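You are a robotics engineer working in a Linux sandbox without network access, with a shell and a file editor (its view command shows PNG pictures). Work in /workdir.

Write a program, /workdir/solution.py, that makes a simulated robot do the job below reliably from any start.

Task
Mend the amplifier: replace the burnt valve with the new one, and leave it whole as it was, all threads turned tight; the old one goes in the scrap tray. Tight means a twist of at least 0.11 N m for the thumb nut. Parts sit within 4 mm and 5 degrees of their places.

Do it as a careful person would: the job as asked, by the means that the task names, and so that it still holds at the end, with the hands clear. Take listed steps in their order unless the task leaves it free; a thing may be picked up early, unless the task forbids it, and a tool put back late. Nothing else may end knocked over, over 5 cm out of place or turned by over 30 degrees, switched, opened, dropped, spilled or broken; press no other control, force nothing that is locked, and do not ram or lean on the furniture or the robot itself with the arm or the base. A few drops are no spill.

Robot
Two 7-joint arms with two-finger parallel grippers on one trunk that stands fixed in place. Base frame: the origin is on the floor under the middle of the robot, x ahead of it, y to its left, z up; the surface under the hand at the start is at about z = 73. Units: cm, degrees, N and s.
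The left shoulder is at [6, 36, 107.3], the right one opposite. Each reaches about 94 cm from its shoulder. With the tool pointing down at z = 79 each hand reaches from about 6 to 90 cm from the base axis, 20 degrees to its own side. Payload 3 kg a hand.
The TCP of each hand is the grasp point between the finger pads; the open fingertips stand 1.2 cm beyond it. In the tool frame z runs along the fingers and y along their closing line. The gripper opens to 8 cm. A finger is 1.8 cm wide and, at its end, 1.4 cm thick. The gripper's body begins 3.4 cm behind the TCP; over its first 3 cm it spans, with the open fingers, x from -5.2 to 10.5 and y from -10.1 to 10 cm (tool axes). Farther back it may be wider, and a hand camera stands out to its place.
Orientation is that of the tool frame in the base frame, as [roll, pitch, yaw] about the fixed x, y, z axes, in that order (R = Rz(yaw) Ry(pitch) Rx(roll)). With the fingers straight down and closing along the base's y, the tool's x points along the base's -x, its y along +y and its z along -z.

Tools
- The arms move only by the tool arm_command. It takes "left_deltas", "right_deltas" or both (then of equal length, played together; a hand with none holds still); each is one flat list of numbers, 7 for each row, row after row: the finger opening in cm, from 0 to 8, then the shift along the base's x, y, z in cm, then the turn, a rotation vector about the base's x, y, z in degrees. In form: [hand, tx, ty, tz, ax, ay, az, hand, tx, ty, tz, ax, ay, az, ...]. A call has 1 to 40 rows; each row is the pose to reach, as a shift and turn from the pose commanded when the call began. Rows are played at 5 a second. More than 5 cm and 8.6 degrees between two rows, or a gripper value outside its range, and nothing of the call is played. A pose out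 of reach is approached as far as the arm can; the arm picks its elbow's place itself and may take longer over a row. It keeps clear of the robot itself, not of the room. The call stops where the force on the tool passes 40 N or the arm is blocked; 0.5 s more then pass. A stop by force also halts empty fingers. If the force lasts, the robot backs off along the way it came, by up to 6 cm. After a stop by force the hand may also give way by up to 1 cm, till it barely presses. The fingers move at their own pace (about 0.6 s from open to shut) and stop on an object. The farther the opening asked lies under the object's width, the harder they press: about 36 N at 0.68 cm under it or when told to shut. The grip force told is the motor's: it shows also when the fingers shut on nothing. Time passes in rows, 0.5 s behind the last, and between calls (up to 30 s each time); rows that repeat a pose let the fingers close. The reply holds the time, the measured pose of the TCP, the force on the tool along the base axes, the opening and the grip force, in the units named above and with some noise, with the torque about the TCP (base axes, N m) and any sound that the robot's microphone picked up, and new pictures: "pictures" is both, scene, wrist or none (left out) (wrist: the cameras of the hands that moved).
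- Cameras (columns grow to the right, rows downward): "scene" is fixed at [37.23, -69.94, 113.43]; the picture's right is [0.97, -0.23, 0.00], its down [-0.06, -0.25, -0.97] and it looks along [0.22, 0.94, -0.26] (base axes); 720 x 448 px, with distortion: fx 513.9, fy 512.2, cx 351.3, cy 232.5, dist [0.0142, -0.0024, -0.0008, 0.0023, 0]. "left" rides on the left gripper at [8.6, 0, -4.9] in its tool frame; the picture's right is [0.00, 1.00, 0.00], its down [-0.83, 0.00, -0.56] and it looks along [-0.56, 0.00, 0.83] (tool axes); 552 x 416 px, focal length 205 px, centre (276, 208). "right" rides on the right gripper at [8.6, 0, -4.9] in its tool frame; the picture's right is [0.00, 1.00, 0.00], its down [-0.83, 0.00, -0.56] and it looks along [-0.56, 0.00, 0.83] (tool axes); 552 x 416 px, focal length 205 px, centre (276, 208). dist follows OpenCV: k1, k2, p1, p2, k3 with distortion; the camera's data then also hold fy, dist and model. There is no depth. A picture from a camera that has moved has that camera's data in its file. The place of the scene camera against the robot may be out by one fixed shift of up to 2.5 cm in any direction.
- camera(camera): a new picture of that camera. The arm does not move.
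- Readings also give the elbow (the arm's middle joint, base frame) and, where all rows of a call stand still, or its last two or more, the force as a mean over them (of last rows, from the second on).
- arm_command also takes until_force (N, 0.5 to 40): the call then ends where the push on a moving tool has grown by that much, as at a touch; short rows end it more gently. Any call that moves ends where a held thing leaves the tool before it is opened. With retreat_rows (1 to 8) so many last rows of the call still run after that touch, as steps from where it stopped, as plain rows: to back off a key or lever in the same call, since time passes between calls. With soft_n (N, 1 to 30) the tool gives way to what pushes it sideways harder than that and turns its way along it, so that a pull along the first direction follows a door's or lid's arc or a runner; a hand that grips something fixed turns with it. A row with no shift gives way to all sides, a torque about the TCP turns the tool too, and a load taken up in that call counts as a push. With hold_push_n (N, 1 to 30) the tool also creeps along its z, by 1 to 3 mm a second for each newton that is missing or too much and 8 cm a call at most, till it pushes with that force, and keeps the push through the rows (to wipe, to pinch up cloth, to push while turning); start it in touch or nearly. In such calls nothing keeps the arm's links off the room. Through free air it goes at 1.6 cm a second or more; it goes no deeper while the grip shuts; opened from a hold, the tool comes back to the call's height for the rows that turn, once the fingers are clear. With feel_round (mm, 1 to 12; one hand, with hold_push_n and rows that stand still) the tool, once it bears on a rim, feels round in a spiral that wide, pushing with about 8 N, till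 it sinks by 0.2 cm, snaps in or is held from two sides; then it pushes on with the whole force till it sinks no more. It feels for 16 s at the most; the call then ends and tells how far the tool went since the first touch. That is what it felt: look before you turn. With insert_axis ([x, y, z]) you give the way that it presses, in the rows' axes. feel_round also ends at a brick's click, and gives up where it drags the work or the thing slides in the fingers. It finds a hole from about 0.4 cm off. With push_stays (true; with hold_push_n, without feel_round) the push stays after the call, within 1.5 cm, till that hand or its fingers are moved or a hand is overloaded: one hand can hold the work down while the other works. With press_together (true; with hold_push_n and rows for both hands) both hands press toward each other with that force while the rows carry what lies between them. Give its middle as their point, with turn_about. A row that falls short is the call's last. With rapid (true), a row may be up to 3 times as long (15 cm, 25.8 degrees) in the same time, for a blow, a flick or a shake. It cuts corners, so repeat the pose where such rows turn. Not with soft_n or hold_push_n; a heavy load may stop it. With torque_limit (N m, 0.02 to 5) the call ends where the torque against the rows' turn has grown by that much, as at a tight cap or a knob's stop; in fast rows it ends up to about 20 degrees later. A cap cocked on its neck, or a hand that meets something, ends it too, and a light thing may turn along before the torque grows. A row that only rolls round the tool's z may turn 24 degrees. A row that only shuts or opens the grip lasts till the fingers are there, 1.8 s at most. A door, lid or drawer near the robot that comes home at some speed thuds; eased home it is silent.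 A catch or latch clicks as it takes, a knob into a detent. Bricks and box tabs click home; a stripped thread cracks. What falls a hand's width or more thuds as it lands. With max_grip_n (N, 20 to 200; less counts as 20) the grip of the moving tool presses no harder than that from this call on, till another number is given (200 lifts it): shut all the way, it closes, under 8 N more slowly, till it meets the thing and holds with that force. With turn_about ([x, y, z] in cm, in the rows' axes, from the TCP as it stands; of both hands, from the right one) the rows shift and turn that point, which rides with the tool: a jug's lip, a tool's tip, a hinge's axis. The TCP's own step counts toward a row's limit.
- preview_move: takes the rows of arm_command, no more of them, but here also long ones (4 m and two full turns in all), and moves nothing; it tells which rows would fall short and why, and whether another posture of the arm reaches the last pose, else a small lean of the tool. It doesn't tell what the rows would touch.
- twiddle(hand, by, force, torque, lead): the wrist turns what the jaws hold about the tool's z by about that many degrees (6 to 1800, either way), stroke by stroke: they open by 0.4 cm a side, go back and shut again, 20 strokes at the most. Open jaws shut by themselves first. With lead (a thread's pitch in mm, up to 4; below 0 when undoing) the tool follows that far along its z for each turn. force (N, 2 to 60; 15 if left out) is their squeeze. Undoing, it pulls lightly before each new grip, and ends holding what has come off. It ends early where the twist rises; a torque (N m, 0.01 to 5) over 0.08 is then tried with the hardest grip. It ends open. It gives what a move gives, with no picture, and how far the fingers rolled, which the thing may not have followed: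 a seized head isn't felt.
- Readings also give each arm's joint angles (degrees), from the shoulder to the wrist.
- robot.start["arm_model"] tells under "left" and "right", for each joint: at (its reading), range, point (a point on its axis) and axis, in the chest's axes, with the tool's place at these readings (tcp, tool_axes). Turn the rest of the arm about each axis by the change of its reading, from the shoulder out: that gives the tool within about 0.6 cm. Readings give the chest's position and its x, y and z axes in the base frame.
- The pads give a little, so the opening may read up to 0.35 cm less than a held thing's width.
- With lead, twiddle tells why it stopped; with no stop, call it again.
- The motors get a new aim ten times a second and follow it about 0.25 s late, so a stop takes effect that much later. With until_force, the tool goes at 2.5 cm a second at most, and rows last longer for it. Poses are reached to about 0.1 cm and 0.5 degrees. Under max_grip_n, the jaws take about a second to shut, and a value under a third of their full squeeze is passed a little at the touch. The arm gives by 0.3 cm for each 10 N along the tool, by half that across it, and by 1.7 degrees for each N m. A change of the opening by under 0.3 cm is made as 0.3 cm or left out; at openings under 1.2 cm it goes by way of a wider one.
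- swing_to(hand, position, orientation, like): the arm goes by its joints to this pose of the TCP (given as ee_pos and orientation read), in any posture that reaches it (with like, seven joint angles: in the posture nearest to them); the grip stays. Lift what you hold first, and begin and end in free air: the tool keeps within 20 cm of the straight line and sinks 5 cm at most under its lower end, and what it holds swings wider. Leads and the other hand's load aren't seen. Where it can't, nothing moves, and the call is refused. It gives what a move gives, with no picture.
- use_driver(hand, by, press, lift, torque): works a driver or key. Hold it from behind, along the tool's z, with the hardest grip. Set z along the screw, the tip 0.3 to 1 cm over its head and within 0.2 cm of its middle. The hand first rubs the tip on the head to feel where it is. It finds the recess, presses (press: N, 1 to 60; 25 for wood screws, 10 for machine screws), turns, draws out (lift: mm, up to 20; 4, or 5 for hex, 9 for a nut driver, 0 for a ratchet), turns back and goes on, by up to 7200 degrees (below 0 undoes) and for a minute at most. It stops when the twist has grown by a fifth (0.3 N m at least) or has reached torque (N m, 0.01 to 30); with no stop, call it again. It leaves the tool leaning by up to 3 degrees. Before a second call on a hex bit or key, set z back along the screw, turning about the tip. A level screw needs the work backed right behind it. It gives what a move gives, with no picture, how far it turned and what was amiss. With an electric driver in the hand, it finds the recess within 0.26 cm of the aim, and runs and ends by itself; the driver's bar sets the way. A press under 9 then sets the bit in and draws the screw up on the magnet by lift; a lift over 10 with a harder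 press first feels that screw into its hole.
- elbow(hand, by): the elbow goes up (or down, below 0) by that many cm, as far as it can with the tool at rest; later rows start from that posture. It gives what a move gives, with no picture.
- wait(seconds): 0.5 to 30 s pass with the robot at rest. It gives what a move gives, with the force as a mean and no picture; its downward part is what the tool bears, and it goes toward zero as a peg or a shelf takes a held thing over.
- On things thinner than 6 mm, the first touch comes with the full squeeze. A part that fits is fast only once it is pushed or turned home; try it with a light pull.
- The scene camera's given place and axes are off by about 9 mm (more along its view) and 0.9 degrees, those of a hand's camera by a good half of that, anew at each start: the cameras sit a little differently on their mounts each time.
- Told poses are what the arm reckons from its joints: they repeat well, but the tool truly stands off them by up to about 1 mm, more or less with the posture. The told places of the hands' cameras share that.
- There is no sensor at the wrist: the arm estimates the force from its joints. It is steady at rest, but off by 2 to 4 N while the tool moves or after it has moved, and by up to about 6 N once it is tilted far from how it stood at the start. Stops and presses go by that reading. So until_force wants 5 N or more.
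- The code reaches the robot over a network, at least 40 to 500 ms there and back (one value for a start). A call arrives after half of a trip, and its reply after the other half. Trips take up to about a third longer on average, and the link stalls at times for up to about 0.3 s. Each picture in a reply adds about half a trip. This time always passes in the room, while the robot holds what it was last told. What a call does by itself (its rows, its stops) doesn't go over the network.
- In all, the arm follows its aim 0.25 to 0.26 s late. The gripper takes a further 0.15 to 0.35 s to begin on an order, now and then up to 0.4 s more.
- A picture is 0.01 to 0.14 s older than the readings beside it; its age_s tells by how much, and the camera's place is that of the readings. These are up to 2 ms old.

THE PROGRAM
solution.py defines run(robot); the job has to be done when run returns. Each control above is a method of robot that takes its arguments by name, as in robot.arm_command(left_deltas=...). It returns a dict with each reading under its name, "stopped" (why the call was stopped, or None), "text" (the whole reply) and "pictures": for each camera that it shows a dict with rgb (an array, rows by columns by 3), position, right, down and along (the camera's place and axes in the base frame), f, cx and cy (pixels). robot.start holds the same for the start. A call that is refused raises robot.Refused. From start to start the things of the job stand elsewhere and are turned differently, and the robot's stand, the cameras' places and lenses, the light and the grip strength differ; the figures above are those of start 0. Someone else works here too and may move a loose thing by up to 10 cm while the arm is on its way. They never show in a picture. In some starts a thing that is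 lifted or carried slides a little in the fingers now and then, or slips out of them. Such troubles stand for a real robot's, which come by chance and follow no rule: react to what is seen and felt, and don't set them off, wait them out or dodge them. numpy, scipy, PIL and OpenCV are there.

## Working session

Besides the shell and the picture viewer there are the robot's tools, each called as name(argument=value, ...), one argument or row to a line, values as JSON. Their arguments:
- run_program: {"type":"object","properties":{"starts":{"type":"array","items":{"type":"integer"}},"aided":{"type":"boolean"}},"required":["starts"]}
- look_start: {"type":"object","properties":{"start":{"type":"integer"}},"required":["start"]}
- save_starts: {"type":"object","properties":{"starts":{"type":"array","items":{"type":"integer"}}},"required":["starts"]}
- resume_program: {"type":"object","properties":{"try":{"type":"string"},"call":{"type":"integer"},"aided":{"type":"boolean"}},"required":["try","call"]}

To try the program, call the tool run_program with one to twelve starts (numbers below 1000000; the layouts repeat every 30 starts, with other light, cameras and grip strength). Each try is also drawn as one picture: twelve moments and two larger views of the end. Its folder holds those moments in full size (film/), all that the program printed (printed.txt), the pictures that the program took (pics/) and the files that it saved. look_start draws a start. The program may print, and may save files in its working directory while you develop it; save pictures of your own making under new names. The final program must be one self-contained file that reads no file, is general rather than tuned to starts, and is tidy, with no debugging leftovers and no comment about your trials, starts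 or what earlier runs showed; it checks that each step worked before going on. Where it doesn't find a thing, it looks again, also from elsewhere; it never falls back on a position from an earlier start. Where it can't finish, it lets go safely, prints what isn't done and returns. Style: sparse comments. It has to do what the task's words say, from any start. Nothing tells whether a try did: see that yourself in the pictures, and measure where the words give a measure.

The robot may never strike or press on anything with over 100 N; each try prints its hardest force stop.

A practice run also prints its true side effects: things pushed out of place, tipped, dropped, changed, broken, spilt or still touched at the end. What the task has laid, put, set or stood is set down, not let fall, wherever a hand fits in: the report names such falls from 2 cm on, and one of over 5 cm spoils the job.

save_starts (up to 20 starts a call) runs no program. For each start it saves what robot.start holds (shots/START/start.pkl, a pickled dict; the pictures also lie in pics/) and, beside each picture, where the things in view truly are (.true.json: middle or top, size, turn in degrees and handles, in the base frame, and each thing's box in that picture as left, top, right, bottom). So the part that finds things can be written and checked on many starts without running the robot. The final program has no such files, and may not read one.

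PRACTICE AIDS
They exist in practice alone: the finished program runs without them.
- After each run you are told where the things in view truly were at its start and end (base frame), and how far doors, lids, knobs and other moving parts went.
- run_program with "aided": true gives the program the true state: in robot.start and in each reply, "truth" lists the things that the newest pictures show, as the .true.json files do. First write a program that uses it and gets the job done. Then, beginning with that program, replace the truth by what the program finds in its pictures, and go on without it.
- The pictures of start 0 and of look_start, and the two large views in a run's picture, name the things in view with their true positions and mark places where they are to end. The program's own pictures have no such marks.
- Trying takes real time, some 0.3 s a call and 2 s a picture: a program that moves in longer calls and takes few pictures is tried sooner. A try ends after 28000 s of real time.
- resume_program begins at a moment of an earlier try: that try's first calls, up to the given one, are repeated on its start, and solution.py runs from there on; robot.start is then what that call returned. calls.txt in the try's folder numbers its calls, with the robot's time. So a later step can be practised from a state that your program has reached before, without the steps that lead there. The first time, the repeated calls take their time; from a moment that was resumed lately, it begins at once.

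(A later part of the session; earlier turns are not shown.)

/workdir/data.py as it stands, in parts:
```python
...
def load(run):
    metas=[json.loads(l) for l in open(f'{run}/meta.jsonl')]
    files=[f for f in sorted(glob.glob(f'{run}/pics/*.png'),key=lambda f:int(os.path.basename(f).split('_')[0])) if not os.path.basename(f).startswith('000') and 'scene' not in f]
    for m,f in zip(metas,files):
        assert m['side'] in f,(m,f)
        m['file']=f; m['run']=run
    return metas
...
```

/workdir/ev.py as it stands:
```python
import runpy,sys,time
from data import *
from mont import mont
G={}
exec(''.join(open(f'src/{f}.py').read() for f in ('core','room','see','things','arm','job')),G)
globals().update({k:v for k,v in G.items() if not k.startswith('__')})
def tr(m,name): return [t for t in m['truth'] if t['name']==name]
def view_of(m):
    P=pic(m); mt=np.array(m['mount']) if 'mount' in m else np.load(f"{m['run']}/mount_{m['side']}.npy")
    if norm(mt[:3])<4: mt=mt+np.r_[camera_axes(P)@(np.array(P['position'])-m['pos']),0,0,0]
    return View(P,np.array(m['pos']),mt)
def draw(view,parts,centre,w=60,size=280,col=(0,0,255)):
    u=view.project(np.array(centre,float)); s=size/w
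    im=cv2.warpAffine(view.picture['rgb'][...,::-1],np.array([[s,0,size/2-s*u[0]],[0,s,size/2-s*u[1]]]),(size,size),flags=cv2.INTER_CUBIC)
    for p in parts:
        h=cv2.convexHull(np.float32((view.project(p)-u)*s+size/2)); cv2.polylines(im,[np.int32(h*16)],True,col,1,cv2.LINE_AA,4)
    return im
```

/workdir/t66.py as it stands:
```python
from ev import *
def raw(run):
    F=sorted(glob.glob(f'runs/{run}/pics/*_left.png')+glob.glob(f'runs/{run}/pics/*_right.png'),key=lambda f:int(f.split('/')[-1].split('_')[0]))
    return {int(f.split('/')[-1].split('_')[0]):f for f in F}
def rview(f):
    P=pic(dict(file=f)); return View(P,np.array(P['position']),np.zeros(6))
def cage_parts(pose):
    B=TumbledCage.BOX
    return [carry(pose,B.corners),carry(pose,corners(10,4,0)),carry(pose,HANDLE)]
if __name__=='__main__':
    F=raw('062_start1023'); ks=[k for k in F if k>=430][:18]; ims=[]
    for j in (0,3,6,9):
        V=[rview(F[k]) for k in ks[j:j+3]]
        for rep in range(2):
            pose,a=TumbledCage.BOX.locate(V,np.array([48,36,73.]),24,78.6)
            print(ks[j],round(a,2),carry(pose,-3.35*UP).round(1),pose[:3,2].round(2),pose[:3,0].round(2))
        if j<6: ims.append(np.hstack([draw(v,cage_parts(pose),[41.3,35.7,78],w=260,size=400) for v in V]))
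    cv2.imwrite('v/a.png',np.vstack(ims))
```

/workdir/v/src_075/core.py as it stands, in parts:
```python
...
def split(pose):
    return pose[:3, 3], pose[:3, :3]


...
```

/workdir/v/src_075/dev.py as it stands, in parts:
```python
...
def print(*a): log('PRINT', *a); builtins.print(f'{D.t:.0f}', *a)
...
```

run_program(
  starts=[1043,1044,1046,1047,1048,1049,1050,1051,1052,1053,1054,1055],
)

```text
start 1043: the program ran to its end; ended at 1401 s after 615 calls; force stops 0; side effects: none; picture: runs/075_start1043/film.png
truly, at the start (base frame, cm): valve cage middle [63.6, -1.0, 85.5], turned -90.0 degrees; valve middle [63.6, 0.2, 83.3], turned -90.0 degrees; valve middle [51.2, 9.6, 74.6], turned 114.0 degrees; thumb nut middle [60.8, 7.8, 89.5], turned -90.0 degrees; thumb nut middle [66.4, 7.8, 89.5], turned -90.0 degrees; thumb nut middle [60.8, -9.8, 89.5], turned -90.0 degrees; thumb nut middle [66.4, -9.8, 89.5], turned -90.0 degrees; burnt valve middle [63.6, -5.6, 83.3], turned -90.0 degrees; scrap top [73.3, -24.0, 73.4], turned -90.0 degrees; valve amp middle [66.2, -1.0, 81.4], turned -90.0 degrees; covered pickup middle [61.8, -37.3, 74.2], turned -94.0 degrees; valve holder middle [60.3, -22.5, 73.9], turned -90.0 degrees; saddle box middle [57.1, 45.0, 73.8], turned -94.0 degrees; open-coil pickup middle [61.8, -44.5, 74.2], turned -87.0 degrees; jack box middle [64.7, 44.8, 73.9], turned -87.0 degrees
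truly, at the end (base frame, cm): valve cage middle [63.6, -1.0, 85.5], turned -90.0 degrees; valve middle [63.6, 0.2, 83.3], turned -90.0 degrees; valve middle [63.6, -5.6, 83.3], turned -169.0 degrees; thumb nut middle [60.8, 7.8, 89.5], turned -110.0 degrees; thumb nut middle [66.4, 7.8, 89.5], turned -107.0 degrees; thumb nut middle [60.8, -9.8, 89.5], turned -121.0 degrees; thumb nut middle [66.4, -9.8, 89.5], turned -102.0 degrees; burnt valve middle [73.6, -23.8, 74.9], turned 0.0 degrees; scrap top [73.3, -24.0, 73.4], turned -90.0 degrees; saddle box middle [57.1, 45.0, 73.8], turned -94.0 degrees; pick tin middle [57.3, 54.5, 73.8], turned -85.0 degrees; open-coil pickup middle [61.8, -44.5, 74.2], turned -87.0 degrees; covered pickup middle [61.8, -37.3, 74.2], turned -94.0 degrees; jack box middle [64.7, 44.8, 73.9], turned -87.0 degrees; brown parts box right front ear middle [40.4, 63.9, 73.1], turned to -0.0 degrees (shut 90.0, open 0.0); brown parts box right side middle [49.9, 63.9, 73.1], turned to 0.0 degrees (shut 90.0, open 0.0)
truly, parts that move: brown parts box right front ear turns from 90 (shut) to 0 (open) degrees: -0 at the start, -0 to -0 on the way, -0 at the end; brown parts box right side turns from 90 (shut) to 0 (open) degrees: 0 at the start, 0 to 0 on the way, 0 at the end
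The amplifier is mended.

start 1044: the program ran to its end; ended at 1370 s after 598 calls; force stops 0; side effects: none; picture: runs/075_start1044/film.png
truly, at the start (base frame, cm): valve cage middle [58.6, 4.0, 85.5], turned -90.0 degrees; valve middle [58.6, 5.2, 83.3], turned -90.0 degrees; valve middle [41.9, -6.6, 74.5], turned -178.0 degrees; thumb nut middle [55.8, 12.8, 89.5], turned -90.0 degrees; thumb nut middle [61.4, 12.8, 89.5], turned -90.0 degrees; thumb nut middle [55.8, -4.8, 89.5], turned -90.0 degrees; thumb nut middle [61.4, -4.8, 89.5], turned -90.0 degrees; burnt valve middle [58.6, -0.6, 83.3], turned -90.0 degrees; scrap top [68.3, -19.0, 73.4], turned -90.0 degrees; valve holder middle [55.3, -17.5, 73.9], turned -90.0 degrees; covered pickup middle [56.8, -32.3, 74.2], turned -94.0 degrees; open-coil pickup middle [56.8, -39.5, 74.2], turned -87.0 degrees; scrap tray middle [68.3, -19.0, 74.6], turned -90.0 degrees; valve amp middle [61.2, 4.0, 81.4], turned -90.0 degrees; tailpiece middle [71.3, -33.0, 73.7], turned -93.0 degrees
truly, at the end (base frame, cm): valve cage middle [58.7, 4.1, 85.5], turned -90.0 degrees; valve middle [58.6, 5.2, 83.3], turned -90.0 degrees; valve middle [58.6, -0.6, 83.3], turned -171.0 degrees; thumb nut middle [55.8, 12.8, 89.5], turned -114.0 degrees; thumb nut middle [61.4, 12.8, 89.5], turned -113.0 degrees; thumb nut middle [55.8, -4.8, 89.5], turned -113.0 degrees; thumb nut middle [61.4, -4.8, 89.5], turned -119.0 degrees; burnt valve middle [67.3, -18.7, 75.0], turned 2.0 degrees; scrap top [68.4, -19.0, 73.4], turned -90.0 degrees; open-coil pickup middle [56.8, -39.5, 74.2], turned -87.0 degrees; covered pickup middle [56.8, -32.3, 74.2], turned -94.0 degrees; guitar body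 middle [65.7, -68.0, 77.0], turned -90.0 degrees; guitar bridge middle [70.8, -39.5, 73.6], turned -86.0 degrees
truly, parts that move: brown parts box right back ear turns from 90 (shut) to 0 (open) degrees: 0 at the start, 0 to 0 on the way, 0 at the end; brown parts box right side turns from 90 (shut) to 0 (open) degrees: 0 at the start, 0 to 0 on the way, 0 at the end; brown parts box right front ear turns from 90 (shut) to 0 (open) degrees: -0 at the start, -0 to -0 on the way, -0 at the end
The amplifier is mended.

start 1046: the program ran to its end; ended at 1533 s after 675 calls; force stops 0; side effects: none; picture: runs/075_start1046/film.png
truly, at the start (base frame, cm): valve cage middle [63.6, 9.0, 85.5], turned -90.0 degrees; valve middle [63.6, 10.2, 83.3], turned -90.0 degrees; valve middle [49.3, 2.9, 74.6], turned 108.0 degrees; thumb nut middle [60.8, 17.8, 89.5], turned -90.0 degrees; thumb nut middle [66.4, 17.8, 89.5], turned -90.0 degrees; thumb nut middle [60.8, 0.2, 89.5], turned -90.0 degrees; thumb nut middle [66.4, 0.2, 89.5], turned -90.0 degrees; burnt valve middle [63.6, 4.4, 83.3], turned -90.0 degrees; scrap top [73.3, -14.0, 73.4], turned -90.0 degrees; covered pickup middle [61.8, -27.3, 74.2], turned -94.0 degrees; valve holder middle [60.3, -12.5, 73.9], turned -90.0 degrees; open-coil pickup middle [61.8, -34.5, 74.2], turned -87.0 degrees; scrap tray middle [73.3, -14.0, 74.6], turned -90.0 degrees; tailpiece middle [76.3, -28.0, 73.7], turned -93.0 degrees; saddle box middle [57.1, 55.0, 73.8], turned -94.0 degrees; guitar bridge middle [75.8, -34.5, 73.6], turned -86.0 degrees
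truly, at the end (base frame, cm): valve cage middle [63.5, 9.0, 85.5], turned -90.0 degrees; valve middle [63.6, 10.2, 83.3], turned -90.0 degrees; valve middle [63.6, 4.4, 83.3], turned -134.0 degrees; thumb nut middle [60.8, 17.8, 89.5], turned -103.0 degrees; thumb nut middle [66.4, 17.8, 89.5], turned -109.0 degrees; thumb nut middle [60.8, 0.2, 89.5], turned -103.0 degrees; thumb nut middle [66.4, 0.2, 89.5], turned -106.0 degrees; burnt valve middle [73.6, -13.9, 74.9], turned 0.0 degrees; scrap top [73.3, -14.0, 73.4], turned -90.0 degrees; saddle box middle [57.1, 55.0, 73.8], turned -94.0 degrees; open-coil pickup middle [61.8, -34.5, 74.2], turned -87.0 degrees; jack box middle [64.7, 54.8, 73.9], turned -87.0 degrees; pick tin middle [57.3, 64.5, 73.8], turned -85.0 degrees; covered pickup middle [61.8, -27.3, 74.2], turned -94.0 degrees; pin box middle [64.9, 64.2, 73.8], turned -96.0 degrees; guitar body middle [70.7, -63.0, 77.0], turned -90.0 degrees
truly, parts that move: brown parts box right front ear turns from 90 (shut) to 0 (open) degrees: -0 at the start, -0 to -0 on the way, -0 at the end; brown parts box right side turns from 90 (shut) to 0 (open) degrees: 0 at the start, 0 to 0 on the way, 0 at the end; brown parts box right back ear turns from 90 (shut) to 0 (open) degrees: 0 at the start, 0 to 0 on the way, 0 at the end; brown parts box right lid wing turns from 90 (shut) to 0 (open) degrees: 0 at the start, 0 to 0 on the way, 0 at the end
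The amplifier is mended.

start 1047: the program ran to its end; ended at 1818 s after 818 calls; force stops 0; side effects: mo picks was pushed out of place; parts box was pushed out of place; mo pins was pushed out of place; picture: runs/075_start1047/film.png
truly, at the start (base frame, cm): valve cage middle [58.6, -1.0, 85.5], turned -90.0 degrees; valve middle [58.6, 0.2, 83.3], turned -90.0 degrees; valve middle [46.1, -22.4, 74.5], turned 168.0 degrees; thumb nut middle [55.8, 7.8, 89.5], turned -90.0 degrees; thumb nut middle [61.4, 7.8, 89.5], turned -90.0 degrees; thumb nut middle [55.8, -9.8, 89.5], turned -90.0 degrees; thumb nut middle [61.4, -9.8, 89.5], turned -90.0 degrees; burnt valve middle [58.6, -5.6, 83.3], turned -90.0 degrees; scrap top [65.6, -23.0, 73.4], turned -107.0 degrees; valve holder middle [55.3, -22.5, 73.9], turned -90.0 degrees; valve amp middle [61.2, -1.0, 81.4], turned -90.0 degrees; covered pickup middle [56.8, -37.3, 74.2], turned -94.0 degrees; scrap tray middle [65.6, -23.0, 74.6], turned -107.0 degrees; open-coil pickup middle [56.8, -44.5, 74.2], turned -87.0 degrees
truly, at the end (base frame, cm): valve cage middle [58.6, -1.0, 85.5], turned -90.0 degrees; valve middle [58.6, 0.2, 83.3], turned -90.0 degrees; valve middle [58.6, -5.6, 83.3], turned 135.0 degrees; thumb nut middle [55.8, 7.8, 89.5], turned -72.0 degrees; thumb nut middle [61.4, 7.8, 89.5], turned -109.0 degrees; thumb nut middle [55.8, -9.8, 89.5], turned -104.0 degrees; thumb nut middle [61.4, -9.8, 89.5], turned -101.0 degrees; burnt valve middle [66.0, -22.9, 74.9], turned -17.0 degrees; scrap top [65.6, -23.0, 73.4], turned -107.0 degrees; open-coil pickup middle [56.8, -44.5, 74.2], turned -87.0 degrees; covered pickup middle [56.8, -37.3, 74.2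], turned -94.0 degrees; valve holder middle [55.3, -22.5, 73.9], turned -90.0 degrees; guitar bridge middle [70.8, -44.5, 73.6], turned -86.0 degrees; tailpiece middle [71.3, -38.0, 73.7], turned -93.0 degrees
truly, parts that move: brown parts box right back ear turns from 90 (shut) to 0 (open) degrees: 0 at the start, -0.1 to 0 on the way, -0.1 at the end; brown parts box right lid wing turns from 90 (shut) to 0 (open) degrees: 0 at the start, 0 to 0 on the way, -0 at the end; brown parts box right side turns from 90 (shut) to 0 (open) degrees: 0 at the start, 0 to 0 on the way, -0 at the end; brown parts box right front ear turns from 90 (shut) to 0 (open) degrees: -0 at the start, -0 to -0 on the way, 0 at the end; brown parts box lid turns from 90 (shut) to 0 (open) degrees: 0 at the start, 0 to 0 on the way, 0 at the end; brown parts box lid flap turns from 90 (shut) to 0 (open) degrees: 0 at the start, 0 to 0 on the way, -0 at the end; brown parts box back wall turns from 90 (shut) to 0 (open) degrees: -0 at the start, -0.1 to -0 on the way, -0.1 at the end; brown parts box front wall turns from 90 (shut) to 0 (open) degrees: 0 at the start, 0 to 0 on the way, 0 at the end
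Setback: the thumb nut slipped out of the fingers
Setback: the thumb nut lay where no hand could grasp it
Setback: the thumb nut lay where no hand could grasp it
Setback: the thumb nut lay where no hand could grasp it
The amplifier is mended.

start 1048: the program ran to its end; ended at 1392 s after 594 calls; force stops 0; side effects: none; picture: runs/075_start1048/film.png
truly, at the start (base frame, cm): valve cage middle [58.6, 9.0, 85.5], turned -90.0 degrees; valve middle [58.6, 10.2, 83.3], turned -90.0 degrees; valve middle [42.2, -9.2, 74.5], turned 144.0 degrees; thumb nut middle [55.8, 17.8, 89.5], turned -90.0 degrees; thumb nut middle [61.4, 17.8, 89.5], turned -90.0 degrees; thumb nut middle [55.8, 0.2, 89.5], turned -90.0 degrees; thumb nut middle [61.4, 0.2, 89.5], turned -90.0 degrees; burnt valve middle [58.6, 4.4, 83.3], turned -90.0 degrees; scrap top [68.3, -14.0, 73.4], turned -90.0 degrees; scrap tray middle [68.3, -14.0, 74.6], turned -90.0 degrees; valve holder middle [55.3, -12.5, 73.9], turned -90.0 degrees; covered pickup middle [56.8, -27.3, 74.2], turned -94.0 degrees; tailpiece middle [71.3, -28.0, 73.7], turned -93.0 degrees; valve amp middle [61.1, 9.0, 81.4], turned -90.0 degrees; open-coil pickup middle [56.8, -34.5, 74.2], turned -87.0 degrees; guitar bridge middle [70.8, -34.5, 73.6], turned -86.0 degrees
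truly, at the end (base frame, cm): valve cage middle [58.6, 9.0, 85.5], turned -90.0 degrees; valve middle [58.6, 4.4, 83.3], turned -171.0 degrees; thumb nut middle [55.8, 17.8, 89.5], turned -109.0 degrees; thumb nut middle [61.4, 17.8, 89.5], turned -105.0 degrees; thumb nut middle [61.4, 0.2, 89.5], turned -109.0 degrees; burnt valve middle [68.7, -13.9, 74.9], turned 0.0 degrees; scrap top [68.4, -14.0, 73.4], turned -90.0 degrees; open-coil pickup middle [56.8, -34.5, 74.2], turned -87.0 degrees; covered pickup middle [56.8, -27.3, 74.2], turned -94.0 degrees; guitar body middle [65.7, -63.0, 77.0], turned -90.0 degrees; guitar bridge middle [70.8, -34.5, 73.6], turned -86.0 degrees
truly, parts that move: brown parts box right side turns from 90 (shut) to 0 (open) degrees: 0 at the start, 0 to 0 on the way, 0 at the end; brown parts box right back ear turns from 90 (shut) to 0 (open) degrees: 0 at the start, 0 to 0 on the way, 0 at the end; brown parts box right front ear turns from 90 (shut) to 0 (open) degrees: -0 at the start, -0 to -0 on the way, -0 at the end; brown parts box right lid wing turns from 90 (shut) to 0 (open) degrees: 0 at the start, 0 to 0 on the way, 0 at the end
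The amplifier is mended.

start 1049: the program ran to its end; ended at 1339 s after 586 calls; force stops 0; side effects: none; picture: runs/075_start1049/film.png
truly, at the start (base frame, cm): valve cage middle [63.6, 14.0, 85.5], turned -90.0 degrees; valve middle [63.6, 15.2, 83.3], turned -90.0 degrees; valve middle [53.9, -14.6, 74.6], turned 1.0 degrees; thumb nut middle [60.8, 22.8, 89.5], turned -90.0 degrees; thumb nut middle [66.4, 22.8, 89.5], turned -90.0 degrees; thumb nut middle [60.8, 5.2, 89.5], turned -90.0 degrees; thumb nut middle [66.4, 5.2, 89.5], turned -90.0 degrees; burnt valve middle [63.6, 9.4, 83.3], turned -90.0 degrees; scrap top [73.3, -9.0, 73.4], turned -90.0 degrees; covered pickup middle [61.8, -22.3, 74.2], turned -94.0 degrees; valve holder middle [60.3, -7.5, 73.9], turned -90.0 degrees
truly, at the end (base frame, cm): valve cage middle [63.6, 14.0, 85.5], turned -90.0 degrees; valve middle [63.6, 9.4, 83.3], turned 59.0 degrees; thumb nut middle [60.8, 22.8, 89.5], turned -102.0 degrees; thumb nut middle [66.4, 22.8, 89.5], turned -104.0 degrees; thumb nut middle [66.4, 5.2, 89.5], turned -95.0 degrees; burnt valve middle [73.4, -8.7, 74.9], turned 3.0 degrees; scrap top [73.4, -9.0, 73.4], turned -90.0 degrees; open-coil pickup middle [61.8, -29.5, 74.2], turned -87.0 degrees; guitar body middle [70.7, -58.0, 77.0], turned -90.0 degrees; covered pickup middle [61.8, -22.3, 74.2], turned -94.0 degrees
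truly, parts that move: brown parts box right side turns from 90 (shut) to 0 (open) degrees: 0 at the start, 0 to 0 on the way, 0 at the end; brown parts box right back ear turns from 90 (shut) to 0 (open) degrees: 0 at the start, 0 to 0 on the way, 0 at the end; brown parts box right lid wing turns from 90 (shut) to 0 (open) degrees: 0 at the start, 0 to 0 on the way, 0 at the end
Setback: the new valve is no longer where it was seen
The amplifier is mended.

start 1050: the program ran to its end; ended at 1514 s after 630 calls; force stops 0; side effects: none; picture: runs/075_start1050/film.png
truly, at the start (base frame, cm): valve cage middle [58.6, 9.0, 85.5], turned -90.0 degrees; valve middle [58.6, 10.2, 83.3], turned -90.0 degrees; valve middle [45.6, -5.2, 74.5], turned 46.0 degrees; thumb nut middle [55.8, 17.8, 89.5], turned -90.0 degrees; thumb nut middle [61.4, 17.8, 89.5], turned -90.0 degrees; thumb nut middle [55.8, 0.2, 89.5], turned -90.0 degrees; thumb nut middle [61.4, 0.2, 89.5], turned -90.0 degrees; burnt valve middle [58.6, 4.4, 83.3], turned -90.0 degrees; scrap top [68.3, -14.0, 73.4], turned -90.0 degrees; scrap tray middle [68.3, -14.0, 74.6], turned -90.0 degrees; covered pickup middle [56.8, -27.3, 74.2], turned -94.0 degrees; valve holder middle [55.3, -12.5, 73.9], turned -90.0 degrees; tailpiece middle [71.3, -28.0, 73.7], turned -93.0 degrees; open-coil pickup middle [56.8, -34.5, 74.2], turned -87.0 degrees; guitar bridge middle [70.8, -34.5, 73.6], turned -86.0 degrees; valve amp middle [61.1, 9.0, 81.4], turned -90.0 degrees
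truly, at the end (base frame, cm): valve cage middle [58.7, 8.9, 85.5], turned -90.0 degrees; valve middle [58.6, 10.2, 83.3], turned -90.0 degrees; valve middle [58.6, 4.4, 83.3], turned 135.0 degrees; thumb nut middle [55.8, 17.8, 89.5], turned -108.0 degrees; thumb nut middle [61.4, 17.8, 89.5], turned -106.0 degrees; thumb nut middle [61.4, 0.2, 89.5], turned -107.0 degrees; burnt valve middle [68.3, -13.9, 75.0], turned 1.0 degrees; scrap top [68.4, -14.0, 73.4], turned -90.0 degrees; open-coil pickup middle [56.8, -34.5, 74.2], turned -87.0 degrees; covered pickup middle [56.8, -27.3, 74.2], turned -94.0 degrees; guitar body middle [65.7, -63.0, 77.0], turned -90.0 degrees; guitar bridge middle [70.8, -34.5, 73.6], turned -86.0 degrees
truly, parts that move: brown parts box right side turns from 90 (shut) to 0 (open) degrees: 0 at the start, 0 to 0 on the way, 0 at the end; brown parts box right back ear turns from 90 (shut) to 0 (open) degrees: 0 at the start, 0 to 0 on the way, 0 at the end; brown parts box right lid wing turns from 90 (shut) to 0 (open) degrees: 0 at the start, 0 to 0 on the way, 0 at the end
Setback: the new valve slipped out of the fingers
Setback: the valve cage is no longer where it was seen
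Setback: the valve cage is no longer where it was seen
The amplifier is mended.

start 1051: the program ran to its end; ended at 1642 s after 593 calls; force stops 0; side effects: none; picture: runs/075_start1051/film.png
truly, at the start (base frame, cm): valve cage middle [63.6, 19.0, 85.5], turned -90.0 degrees; valve middle [63.6, 20.2, 83.3], turned -90.0 degrees; valve middle [47.7, -4.8, 74.6], turned 177.0 degrees; thumb nut middle [60.8, 27.8, 89.5], turned -90.0 degrees; thumb nut middle [66.4, 27.8, 89.5], turned -90.0 degrees; thumb nut middle [60.8, 10.2, 89.5], turned -90.0 degrees; thumb nut middle [66.4, 10.2, 89.5], turned -90.0 degrees; burnt valve middle [63.6, 14.4, 83.3], turned -90.0 degrees; scrap top [73.3, -4.0, 73.4], turned -90.0 degrees; valve amp middle [66.1, 19.0, 81.4], turned -90.0 degrees; covered pickup middle [61.8, -17.3, 74.2], turned -94.0 degrees; open-coil pickup middle [61.8, -24.5, 74.2], turned -87.0 degrees
truly, at the end (base frame, cm): valve cage middle [63.6, 19.1, 85.5], turned -90.0 degrees; valve middle [63.6, 20.2, 83.3], turned -90.0 degrees; valve middle [63.6, 14.4, 83.3], turned 178.0 degrees; thumb nut middle [60.8, 27.8, 89.5], turned -114.0 degrees; thumb nut middle [66.4, 27.8, 89.5], turned -119.0 degrees; thumb nut middle [60.8, 10.2, 89.5], turned -105.0 degrees; thumb nut middle [66.4, 10.2, 89.5], turned -121.0 degrees; burnt valve middle [73.1, -3.8, 74.9], turned 0.0 degrees; scrap top [73.3, -4.0, 73.4], turned -90.0 degrees; saddle box middle [57.1, 65.0, 73.8], turned -94.0 degrees; guitar body middle [70.7, -53.0, 77.0], turned -90.0 degrees; open-coil pickup middle [61.8, -24.5, 74.2], turned -87.0 degrees; jack box middle [64.7, 64.8, 73.9], turned -87.0 degrees
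truly, parts that move: brown parts box right side turns from 90 (shut) to 0 (open) degrees: 0 at the start, 0 to 0 on the way, 0 at the end; brown parts box right back ear turns from 90 (shut) to 0 (open) degrees: 0 at the start, 0 to 0 on the way, 0 at the end; brown parts box right front ear turns from 90 (shut) to 0 (open) degrees: -0 at the start, -0 to -0 on the way, -0 at the end
The amplifier is mended.

start 1052: the program ran to its end; ended at 1418 s after 594 calls; force stops 0; side effects: none; picture: runs/075_start1052/film.png
truly, at the start (base frame, cm): valve cage middle [58.6, 9.0, 85.5], turned -90.0 degrees; valve middle [58.6, 10.2, 83.3], turned -90.0 degrees; valve middle [44.1, -7.9, 74.5], turned 129.0 degrees; thumb nut middle [55.8, 17.8, 89.5], turned -90.0 degrees; thumb nut middle [61.4, 17.8, 89.5], turned -90.0 degrees; thumb nut middle [55.8, 0.2, 89.5], turned -90.0 degrees; thumb nut middle [61.4, 0.2, 89.5], turned -90.0 degrees; burnt valve middle [58.6, 4.4, 83.3], turned -90.0 degrees; scrap top [68.3, -14.0, 73.4], turned -90.0 degrees; covered pickup middle [56.8, -27.3, 74.2], turned -94.0 degrees
truly, at the end (base frame, cm): valve cage middle [58.5, 9.0, 85.5], turned -90.0 degrees; valve middle [58.5, 10.2, 83.3], turned -90.0 degrees; valve middle [58.5, 4.4, 83.3], turned -171.0 degrees; thumb nut middle [55.7, 17.8, 89.5], turned -111.0 degrees; thumb nut middle [61.3, 17.8, 89.5], turned -113.0 degrees; thumb nut middle [61.4, 0.2, 89.5], turned -105.0 degrees; burnt valve middle [68.6, -13.9, 74.9], turned 0.0 degrees; scrap top [68.3, -14.0, 73.4], turned -90.0 degrees; saddle box middle [52.1, 55.0, 73.8], turned -94.0 degrees; open-coil pickup middle [56.8, -34.5, 74.2], turned -87.0 degrees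; covered pickup middle [56.8, -27.3, 74.2], turned -94.0 degrees; guitar body middle [65.7, -63.0, 77.0], turned -90.0 degrees; guitar bridge middle [70.8, -34.5, 73.6], turned -86.0 degrees
truly, parts that move: brown parts box right side turns from 90 (shut) to 0 (open) degrees: 0 at the start, 0 to 0 on the way, 0 at the end; brown parts box right front ear turns from 90 (shut) to 0 (open) degrees: -0 at the start, -0 to -0 on the way, -0 at the end
The amplifier is mended.

start 1053: the program ran to its end; ended at 1410 s after 581 calls; force stops 0; side effects: none; picture: runs/075_start1053/film.png
truly, at the start (base frame, cm): valve cage middle [58.6, 9.0, 85.5], turned -90.0 degrees; valve middle [58.6, 10.2, 83.3], turned -90.0 degrees; valve middle [38.2, -0.2, 74.5], turned 176.0 degrees; thumb nut middle [55.8, 17.8, 89.5], turned -90.0 degrees; thumb nut middle [61.4, 17.8, 89.5], turned -90.0 degrees; thumb nut middle [55.8, 0.2, 89.5], turned -90.0 degrees; thumb nut middle [61.4, 0.2, 89.5], turned -90.0 degrees; burnt valve middle [58.6, 4.4, 83.3], turned -90.0 degrees; scrap top [68.3, -14.0, 73.4], turned -90.0 degrees; scrap tray middle [68.3, -14.0, 74.6], turned -90.0 degrees; covered pickup middle [56.8, -27.3, 74.2], turned -94.0 degrees; valve holder middle [55.3, -12.5, 73.9], turned -90.0 degrees; tailpiece middle [71.3, -28.0, 73.7], turned -93.0 degrees; open-coil pickup middle [56.8, -34.5, 74.2], turned -87.0 degrees; guitar bridge middle [70.8, -34.5, 73.6], turned -86.0 degrees
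truly, at the end (base frame, cm): valve cage middle [58.6, 9.0, 85.5], turned -90.0 degrees; valve middle [58.6, 4.4, 83.3], turned 172.0 degrees; thumb nut middle [55.7, 17.8, 89.5], turned -100.0 degrees; thumb nut middle [61.3, 17.8, 89.5], turned -111.0 degrees; thumb nut middle [61.4, 0.2, 89.5], turned -122.0 degrees; burnt valve middle [68.7, -13.9, 74.9], turned 1.0 degrees; scrap top [68.3, -14.0, 73.4], turned -90.0 degrees; open-coil pickup middle [56.8, -34.5, 74.2], turned -87.0 degrees; covered pickup middle [56.8, -27.3, 74.2], turned -94.0 degrees; guitar body middle [65.7, -63.0, 77.0], turned -90.0 degrees; guitar bridge middle [70.8, -34.5, 73.6], turned -86.0 degrees
truly, parts that move: brown parts box right side turns from 90 (shut) to 0 (open) degrees: 0 at the start, 0 to 0 on the way, 0 at the end; brown parts box right back ear turns from 90 (shut) to 0 (open) degrees: 0 at the start, 0 to 0 on the way, 0 at the end; brown parts box right lid wing turns from 90 (shut) to 0 (open) degrees: 0 at the start, 0 to 0 on the way, 0 at the end
The amplifier is mended.

start 1054: the program ran to its end; ended at 1079 s after 443 calls; force stops 0; side effects: none; picture: runs/075_start1054/film.png
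truly, at the start (base frame, cm): valve cage middle [58.6, 9.0, 85.5], turned -90.0 degrees; valve middle [58.6, 10.2, 83.3], turned -90.0 degrees; valve middle [38.7, -13.5, 74.6], turned -3.0 degrees; thumb nut middle [55.8, 17.8, 89.5], turned -90.0 degrees; thumb nut middle [61.4, 17.8, 89.5], turned -90.0 degrees; thumb nut middle [55.8, 0.2, 89.5], turned -90.0 degrees; thumb nut middle [61.4, 0.2, 89.5], turned -90.0 degrees; burnt valve middle [58.6, 4.4, 83.3], turned -90.0 degrees; scrap top [68.3, -14.0, 73.4], turned -90.0 degrees; covered pickup middle [56.8, -27.3, 74.2], turned -94.0 degrees; valve holder middle [55.3, -12.5, 73.9], turned -90.0 degrees; open-coil pickup middle [56.8, -34.5, 74.2], turned -87.0 degrees; scrap tray middle [68.3, -14.0, 74.6], turned -90.0 degrees; tailpiece middle [71.3, -28.0, 73.7], turned -93.0 degrees; guitar bridge middle [70.8, -34.5, 73.6], turned -86.0 degrees; valve amp middle [61.2, 9.0, 81.4], turned -90.0 degrees
truly, at the end (base frame, cm): valve damper middle [53.1, 48.0, 73.7], turned 0.0 degrees; valve cage middle [60.6, 39.6, 79.3], turned 0.0 degrees; valve middle [58.6, 10.2, 83.3], turned -90.0 degrees; valve middle [58.6, 4.4, 83.3], turned -180.0 degrees; thumb nut middle [47.6, 31.5, 73.6], turned -81.0 degrees; thumb nut middle [45.0, -9.0, 73.6], turned -88.0 degrees; thumb nut middle [47.6, -13.5, 73.6], turned -80.0 degrees; burnt valve middle [68.8, -13.9, 74.9], turned 0.0 degrees; scrap top [68.4, -14.0, 73.4], turned -90.0 degrees; saddle box middle [52.1, 55.0, 73.8], turned -94.0 degrees; open-coil pickup middle [56.8, -34.5, 74.2], turned -87.0 degrees; jack box middle [59.7, 54.8, 73.9], turned -87.0 degrees; pick tin middle [52.3, 64.5, 73.8], turned -85.0 degrees; covered pickup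 middle [56.8, -27.3, 74.2], turned -94.0 degrees; guitar body middle [65.7, -63.0, 77.0], turned -90.0 degrees; pin box middle [59.9, 64.2, 73.8], turned -96.0 degrees
truly, parts that move: brown parts box right side turns from 90 (shut) to 0 (open) degrees: 0 at the start, 0 to 0 on the way, 0 at the end; brown parts box right back ear turns from 90 (shut) to 0 (open) degrees: 0 at the start, 0 to 0 on the way, 0 at the end; brown parts box right front ear turns from 90 (shut) to 0 (open) degrees: -0 at the start, -0 to -0 on the way, -0 at the end; brown parts box right lid wing turns from 90 (shut) to 0 (open) degrees: 0 at the start, 0 to 0 on the way, 0 at the end
Setback: the thumb nut slipped out of the fingers
Setback: the valve damper is no longer where it was seen
Setback: the valve damper lay where no hand could grasp it
Setback: the valve damper lay where no hand could grasp it
Setback: the valve damper lay where no hand could grasp it
Setback: the valve damper lay where no hand could grasp it
Setback: the valve damper lay where no hand could grasp it
Setback: the valve damper lay where no hand could grasp it
Setback: the valve damper lay where no hand could grasp it
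Setback: the valve damper lay where no hand could grasp it
Setback: the valve damper lay where no hand could grasp it
Setback: the valve damper lay where no hand could grasp it
Setback: the valve damper lay where no hand could grasp it
Setback: the valve damper lay where no hand could grasp it
Setback: the valve damper lay where no hand could grasp it
Setback: the valve damper lay where no hand could grasp it
Setback: the valve damper lay where no hand could grasp it
Setback: the valve damper lay where no hand could grasp it
Setback: the valve damper lay where no hand could grasp it
Setback: the valve damper lay where no hand could grasp it
Setback: the valve damper lay where no hand could grasp it
Not done: put the damper back; put the cage back; turn a thumb nut tight; turn a thumb nut tight; turn a thumb nut tight; turn a thumb nut tight

start 1055: the program ran to its end; ended at 1451 s after 575 calls; force stops 0; side effects: none; picture: runs/075_start1055/film.png
truly, at the start (base frame, cm): valve cage middle [58.6, 9.0, 85.5], turned -90.0 degrees; valve middle [58.6, 10.2, 83.3], turned -90.0 degrees; valve middle [47.3, -0.7, 74.5], turned 107.0 degrees; thumb nut middle [55.8, 17.8, 89.5], turned -90.0 degrees; thumb nut middle [61.4, 17.8, 89.5], turned -90.0 degrees; thumb nut middle [55.8, 0.2, 89.5], turned -90.0 degrees; thumb nut middle [61.4, 0.2, 89.5], turned -90.0 degrees; burnt valve middle [58.6, 4.4, 83.3], turned -90.0 degrees; scrap top [68.3, -14.0, 73.4], turned -90.0 degrees; valve amp middle [61.1, 9.0, 81.4], turned -90.0 degrees; valve holder middle [55.3, -12.5, 73.9], turned -90.0 degrees; covered pickup middle [56.8, -27.3, 74.2], turned -94.0 degrees; scrap tray middle [68.3, -14.0, 74.6], turned -90.0 degrees
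truly, at the end (base frame, cm): valve cage middle [58.6, 8.9, 85.5], turned -90.0 degrees; valve middle [58.6, 10.1, 83.3], turned -90.0 degrees; valve middle [58.5, 4.3, 83.3], turned 171.0 degrees; thumb nut middle [55.8, 17.7, 89.5], turned -108.0 degrees; thumb nut middle [61.4, 17.7, 89.5], turned -102.0 degrees; thumb nut middle [55.7, 0.1, 89.5], turned -112.0 degrees; thumb nut middle [61.3, 0.1, 89.5], turned -121.0 degrees; burnt valve middle [68.4, -13.9, 74.9], turned 0.0 degrees; scrap top [68.3, -14.0, 73.4], turned -90.0 degrees; saddle box middle [52.1, 55.0, 73.8], turned -94.0 degrees; open-coil pickup middle [56.8, -34.5, 74.2], turned -87.0 degrees; jack box middle [59.7, 54.8, 73.9], turned -87.0 degrees; pick tin middle [52.3, 64.5, 73.8], turned -85.0 degrees; covered pickup middle [56.8, -27.3, 74.2], turned -94.0 degrees; guitar body middle [65.7, -63.0, 77.0], turned -90.0 degrees; pin box middle [59.9, 64.2, 73.8], turned -96.0 degrees
truly, parts that move: brown parts box right side turns from 90 (shut) to 0 (open) degrees: 0 at the start, 0 to 0 on the way, 0 at the end; brown parts box right back ear turns from 90 (shut) to 0 (open) degrees: 0 at the start, 0 to 0 on the way, 0 at the end; brown parts box right front ear turns from 90 (shut) to 0 (open) degrees: -0 at the start, -0 to -0 on the way, -0 at the end
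The amplifier is mended.
```

```bash
cd /workdir; ls runs/075_start1047 runs/075_start1054; ls runs/075_start1047/pics | wc -l; ls runs/075_start1047/film; cat runs/075_start1047/printed.txt; cat t68.py | head -60
```

```text
runs/075_start1047:
calls.txt
film
film.png
pics
printed.txt
solution.py

runs/075_start1054:
calls.txt
film
film.png
pics
printed.txt
solution.py
268
00_0s.png
01_60s.png
02_109s.png
03_156s.png
04_257s.png
05_413s.png
06_631s.png
07_824s.png
08_1021s.png
09_1199s.png
10_1480s.png
11_1818s.png
Setback: the thumb nut slipped out of the fingers
Setback: the thumb nut lay where no hand could grasp it
Setback: the thumb nut lay where no hand could grasp it
Setback: the thumb nut lay where no hand could grasp it
The amplifier is mended.
# offline calibration of an unaided try -> v/cal.json
from t66 import *
run=sys.argv[1]; F=raw(run); out={}
for side in ('left','right'):
    fs=[f for k,f in F.items() if side in f and k>0 and not f.split('/')[-1].startswith('000')][:7]
    J=Job.__new__(Job); A=Arm.__new__(Arm); A.side=side; A.sign=1 if side=='left' else -1; A.shoulder=np.array([6,36*A.sign]); A.mount=np.zeros(6)
    it=iter(fs); A.look=lambda: rview(next(it)); A.travel=lambda *a:None; J.use=lambda a:a
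    J.calibrate(A); out[side]=[A.mount.tolist(),[*map(float,A.amp.xy),A.amp.yaw]]
print(out); json.dump(out,open('v/cal.json','w'))
```

View /workdir/runs/075_start1047/film.png

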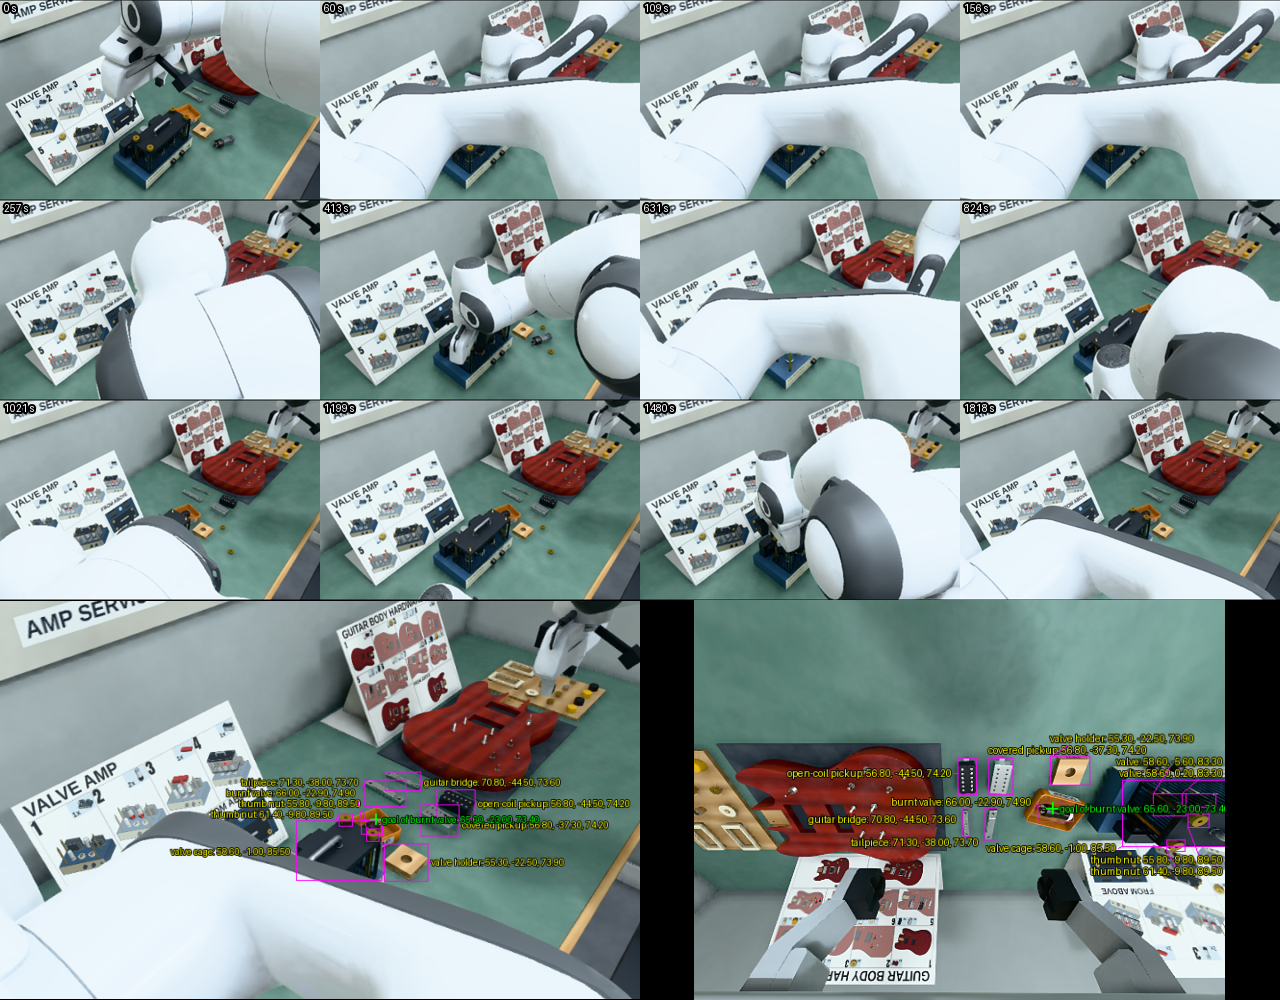

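View /workdir/runs/075_start1054/film.png

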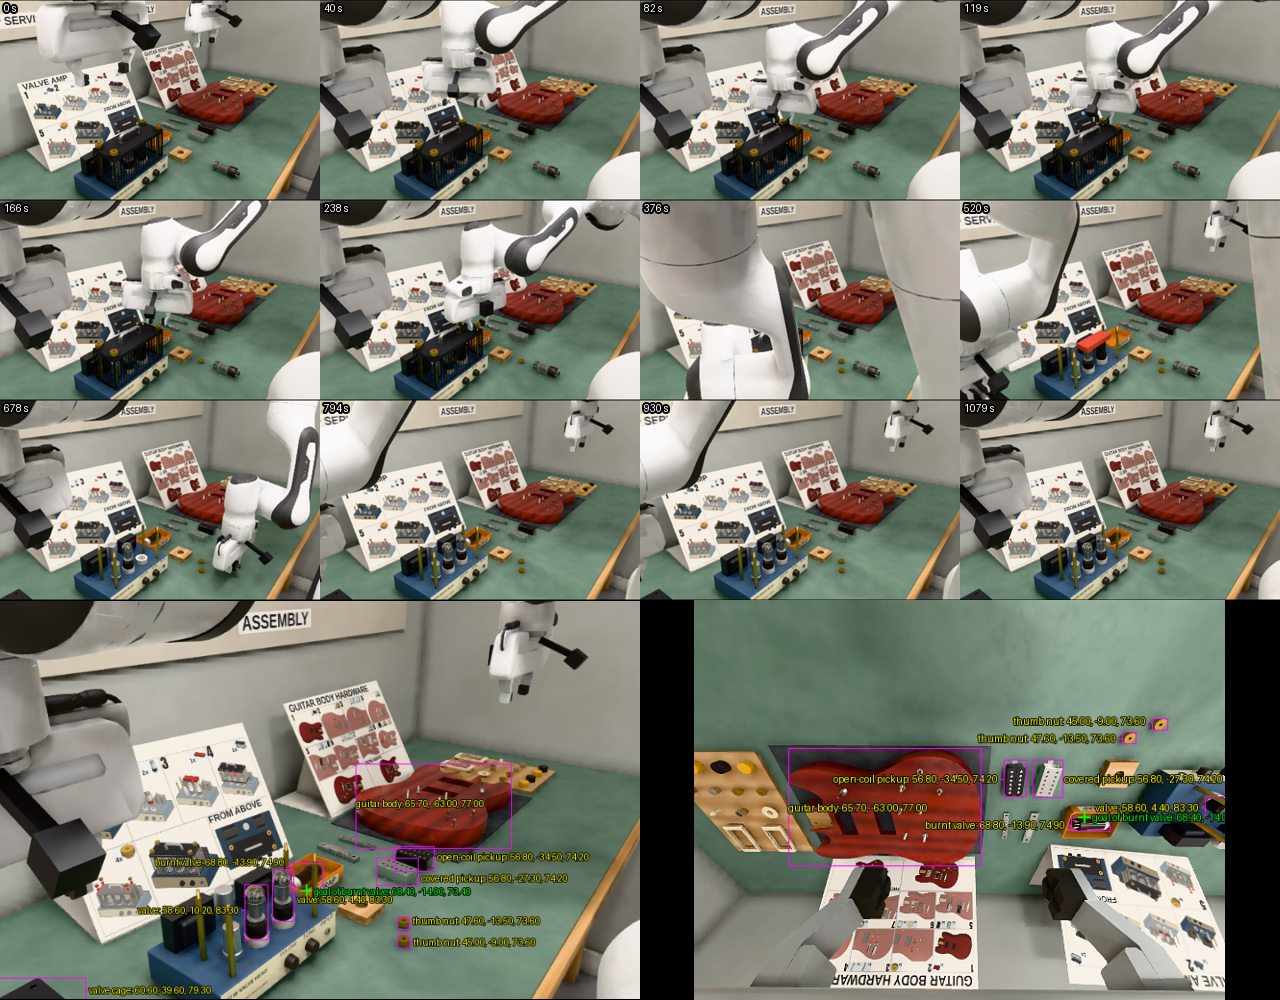

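```bash
cd /workdir && cat t66.py; cat mont.py; cat v/x1023.py | cut -c1-600; python3 - <<'EOF'
import json,glob,numpy as np
for run in ('075_start1047',):
    for f in sorted(glob.glob(f'runs/{run}/pics/*.json')):
        d=json.load(open(f))
        if int(f.split('/')[-1][:3])<1: print(d.keys())
        print(f.split('/')[-1][:-5], np.round(d['position']).astype(int).tolist(), end=' | ')
EOF
```

```text
from ev import *
def raw(run):
    F=sorted(glob.glob(f'runs/{run}/pics/*_left.png')+glob.glob(f'runs/{run}/pics/*_right.png'),key=lambda f:int(f.split('/')[-1].split('_')[0]))
    return {int(f.split('/')[-1].split('_')[0]):f for f in F}
def rview(f):
    P=pic(dict(file=f)); return View(P,np.array(P['position']),np.zeros(6))
def cage_parts(pose):
    B=TumbledCage.BOX
    return [carry(pose,B.corners),carry(pose,corners(10,4,0)),carry(pose,HANDLE)]
if __name__=='__main__':
    F=raw('062_start1023'); ks=[k for k in F if k>=430][:18]; ims=[]
    for j in (0,3,6,9):
        V=[rview(F[k]) for k in ks[j:j+3]]
        for rep in range(2):
            pose,a=TumbledCage.BOX.locate(V,np.array([48,36,73.]),24,78.6)
            print(ks[j],round(a,2),carry(pose,-3.35*UP).round(1),pose[:3,2].round(2),pose[:3,0].round(2))
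        if j<6: ims.append(np.hstack([draw(v,cage_parts(pose),[41.3,35.7,78],w=260,size=400) for v in V]))
    cv2.imwrite('v/a.png',np.vstack(ims))
import sys,cv2,numpy as np
def mont(files,out,cols,scale=1.0,labels=None):
    ims=[cv2.imread(f) if isinstance(f,str) else f for f in files]
    ims=[cv2.resize(i,None,fx=scale,fy=scale,interpolation=cv2.INTER_AREA if scale<1 else cv2.INTER_CUBIC) for i in ims]
    h=max(i.shape[0] for i in ims);w=max(i.shape[1] for i in ims)
    rows=(len(ims)+cols-1)//cols
    M=np.zeros((rows*h,cols*w,3),np.uint8)
    for k,i in enumerate(ims):
        r,c=divmod(k,cols);M[r*h:r*h+i.shape[0],c*w:c*w+i.shape[1]]=i
        if labels: cv2.putText(M,str(labels[k]),(c*w+3,r*h+14),0,0.5,(0,255,255),1)
    cv2.imwrite(out,M)
if __name__=='__main__':
    mont(sys.argv[4:],sys.argv[1],int(sys.argv[2]),float(sys.argv[3]),[f.split('/')[-1] for f in sys.argv[4:]])

CAL = {'left': [[-0.23798127191053348, -0.2133236053827109, 0.18451702667545705, 0.14768460202982084, -0.22660258996998064, 0.27992847772531776], [58.57135495314766, 8.930698153933177, -0.08592373942484915]], 'right': [[-0.07607755055261685, 0.18849495474883357, 0.09016098333605853, 0.3293737992088106, -0.002467700820625503, 0.10559773385304361], [58.49681659852713, 9.043027329950162, 0.0758709873388025]]}
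STATES = {0: dict(call=373, step=11, socket=-4.6, arms=[[CAL[s][0], CAL[s][1], 8.0] for s in ('left', 'right')],
    parts=[[False, [42, 31.5, 74], None, 0, False], [False, [47.6, 31.5, 74], None, 0, False], [False, [42, -13.4, 74], None, 0, False], [False, [47.6, -13.4, 74], None, 0, False],
           [False, [57.6, 38, 97], [57.6, 38, -90], -90, True], [True, None, None, -90, False], [False, None, None, 0, False], [False, None, None, 0, False], [False, None, None, 0, False]])}
def experiment(robot):
    job = Job(robot)
    for A in (job.left, job.right):
        P = robot.r.camera(camera=A.side)['pictures'][A.side]
        A.mount = A.mount + np.r_[camera_axes(P) @ (P['position'] - A.pos), 0, 0, 0]
    job.settle()
    for s in job.steps()[:1]:
        print(s[0], job.attempt(*s[1:]))
    job.attempt(job.finish) or job.attempt(job.let_go)
dict_keys(['position', 'right', 'down', 'along', 'f', 'cx', 'cy', 'age_s'])
000_left [44, 13, 120] | dict_keys(['position', 'right', 'down', 'along', 'f', 'cx', 'cy', 'age_s'])
000_right [42, -25, 119] | dict_keys(['position', 'right', 'down', 'along', 'f', 'cx', 'cy', 'fy', 'dist', 'model', 'age_s'])
000_scene [21, 46, 152] | 003_left [43, 9, 115] | 006_left [37, 25, 111] | 008_left [37, 8, 111] | 010_left [56, -3, 103] | 013_left [51, 6, 103] | 015_left [59, 13, 103] | 017_left [67, 7, 103] | 021_right [43, 9, 115] | 024_right [36, -26, 111] | 026_right [36, -10, 111] | 028_right [55, 1, 103] | 031_right [50, -8, 103] | 033_right [58, -15, 103] | 035_right [67, -10, 103] | 038_right [44, -23, 102] | 043_right [50, -1, 102] | 087_right [38, -23, 102] | 096_right [50, -1, 102] | 136_left [44, 22, 102] | 140_left [50, -1, 102] | 175_left [38, 22, 102] | 180_left [50, -1, 102] | 216_left [50, -1, 102] | 218_left [55, -1, 111] | 221_left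 [54, 28, 111] | 225_left [59, 8, 103] | 227_left [59, 8, 100] | 240_left [50, -1, 102] | 242_left [55, -3, 102] | 245_left [41, 31, 102] | 250_left [59, 6, 100] | 252_left [59, 6, 96] | 266_left [50, -1, 102] | 286_right [61, -21, 102] | 289_right [63, -33, 84] | 296_right [62, -23, 102] | 299_left [50, -1, 102] | 302_right [38, -15, 102] | 304_right [44, -23, 102] | 307_right [38, -15, 102] | 312_right [44, -32, 86] | 314_right [44, -32, 83] | 327_right [37, -13, 102] | 333_right [29, -13, 87] | 335_right [29, -13, 83] | 372_left [50, -1, 102] | 374_left [40, 39, 102] | 379_left [35, 39, 86] | 381_left [35, 39, 83] | 388_left [59, 6, 97] | 394_left [59, 6, 100] | 397_left [50, -1, 102] | 399_left [55, 28, 111] | 403_left [53, 34, 97] | 405_left [53, 34, 94] | 413_left [59, 8, 108] | 421_left [59, 8, 103] | 423_left [50, -1, 102] | 425_left [38, 22, 102] | 428_left [36, 28, 87] | 433_left [45, 30, 87] | 438_left [36, 28, 86] | 440_left [36, 28, 83] | 453_left [50, -1, 102] | 455_left [53, 9, 102] | 457_left [50, -13, 102] | 461_right [65, -20, 102] | 464_left [41, 13, 102] | 466_left [52, 8, 102] | 468_left [51, -13, 102] | 470_left [59, 23, 102] | 472_left [68, 12, 107] | 474_left [41, -11, 102] | 477_right [65, -20, 102] | 480_left [30, 13, 102] | 483_right [68, -12, 107] | 485_right [64, -20, 102] | 489_left [69, 37, 107] | 491_left [45, 43, 102] | 493_left [53, 66, 102] | 496_left [49, 65, 87] | 500_left [53, 73, 87] | 515_left [50, -1, 102] | 517_left [60, 55, 102] | 520_left [55, 58, 87] | 524_left [57, 50, 87] | 539_left [50, -1, 102] | 541_left [65, 45, 102] | 544_left [58, 53, 87] | 548_left [59, 44, 85] | 563_left [50, -1, 102] | 565_left [68, 40, 107] | 567_left [63, 49, 102] | 570_left [58, 51, 87] | 574_left [60, 43, 85] | 578_left [38, 22, 102] | 583_left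 [59, 45, 84] | 586_left [59, 45, 81] | 598_left [38, 22, 102] | 601_left [36, 28, 87] | 605_left [44, 30, 87] | 609_left [38, 22, 102] | 613_left [42, 21, 90] | 615_left [42, 21, 87] | 630_left [40, 18, 102] | 633_left [39, 28, 87] | 637_left [35, 20, 87] | 642_left [37, 27, 86] | 644_left [37, 27, 83] | 653_left [50, 14, 98] | 698_left [50, -1, 102] | 700_left [44, 22, 102] | 703_left [41, 28, 87] | 707_left [50, 30, 87] | 712_left [42, 28, 86] | 714_left [42, 28, 83] | 723_left [55, 14, 98] | 764_right [50, -1, 102] | 766_right [38, -20, 102] | 769_right [37, -28, 87] | 773_right [33, -20, 87] | 780_right [38, -28, 86] | 782_right [38, -28, 83] | 791_right [52, -17, 98] | 824_right [50, -1, 102] | 826_right [47, -29, 102] | 829_right [45, -35, 87] | 833_right [42, -27, 87] | 838_right [45, -35, 86] | 840_right [45, -36, 83] | 849_right [55, -16, 98] | 
```

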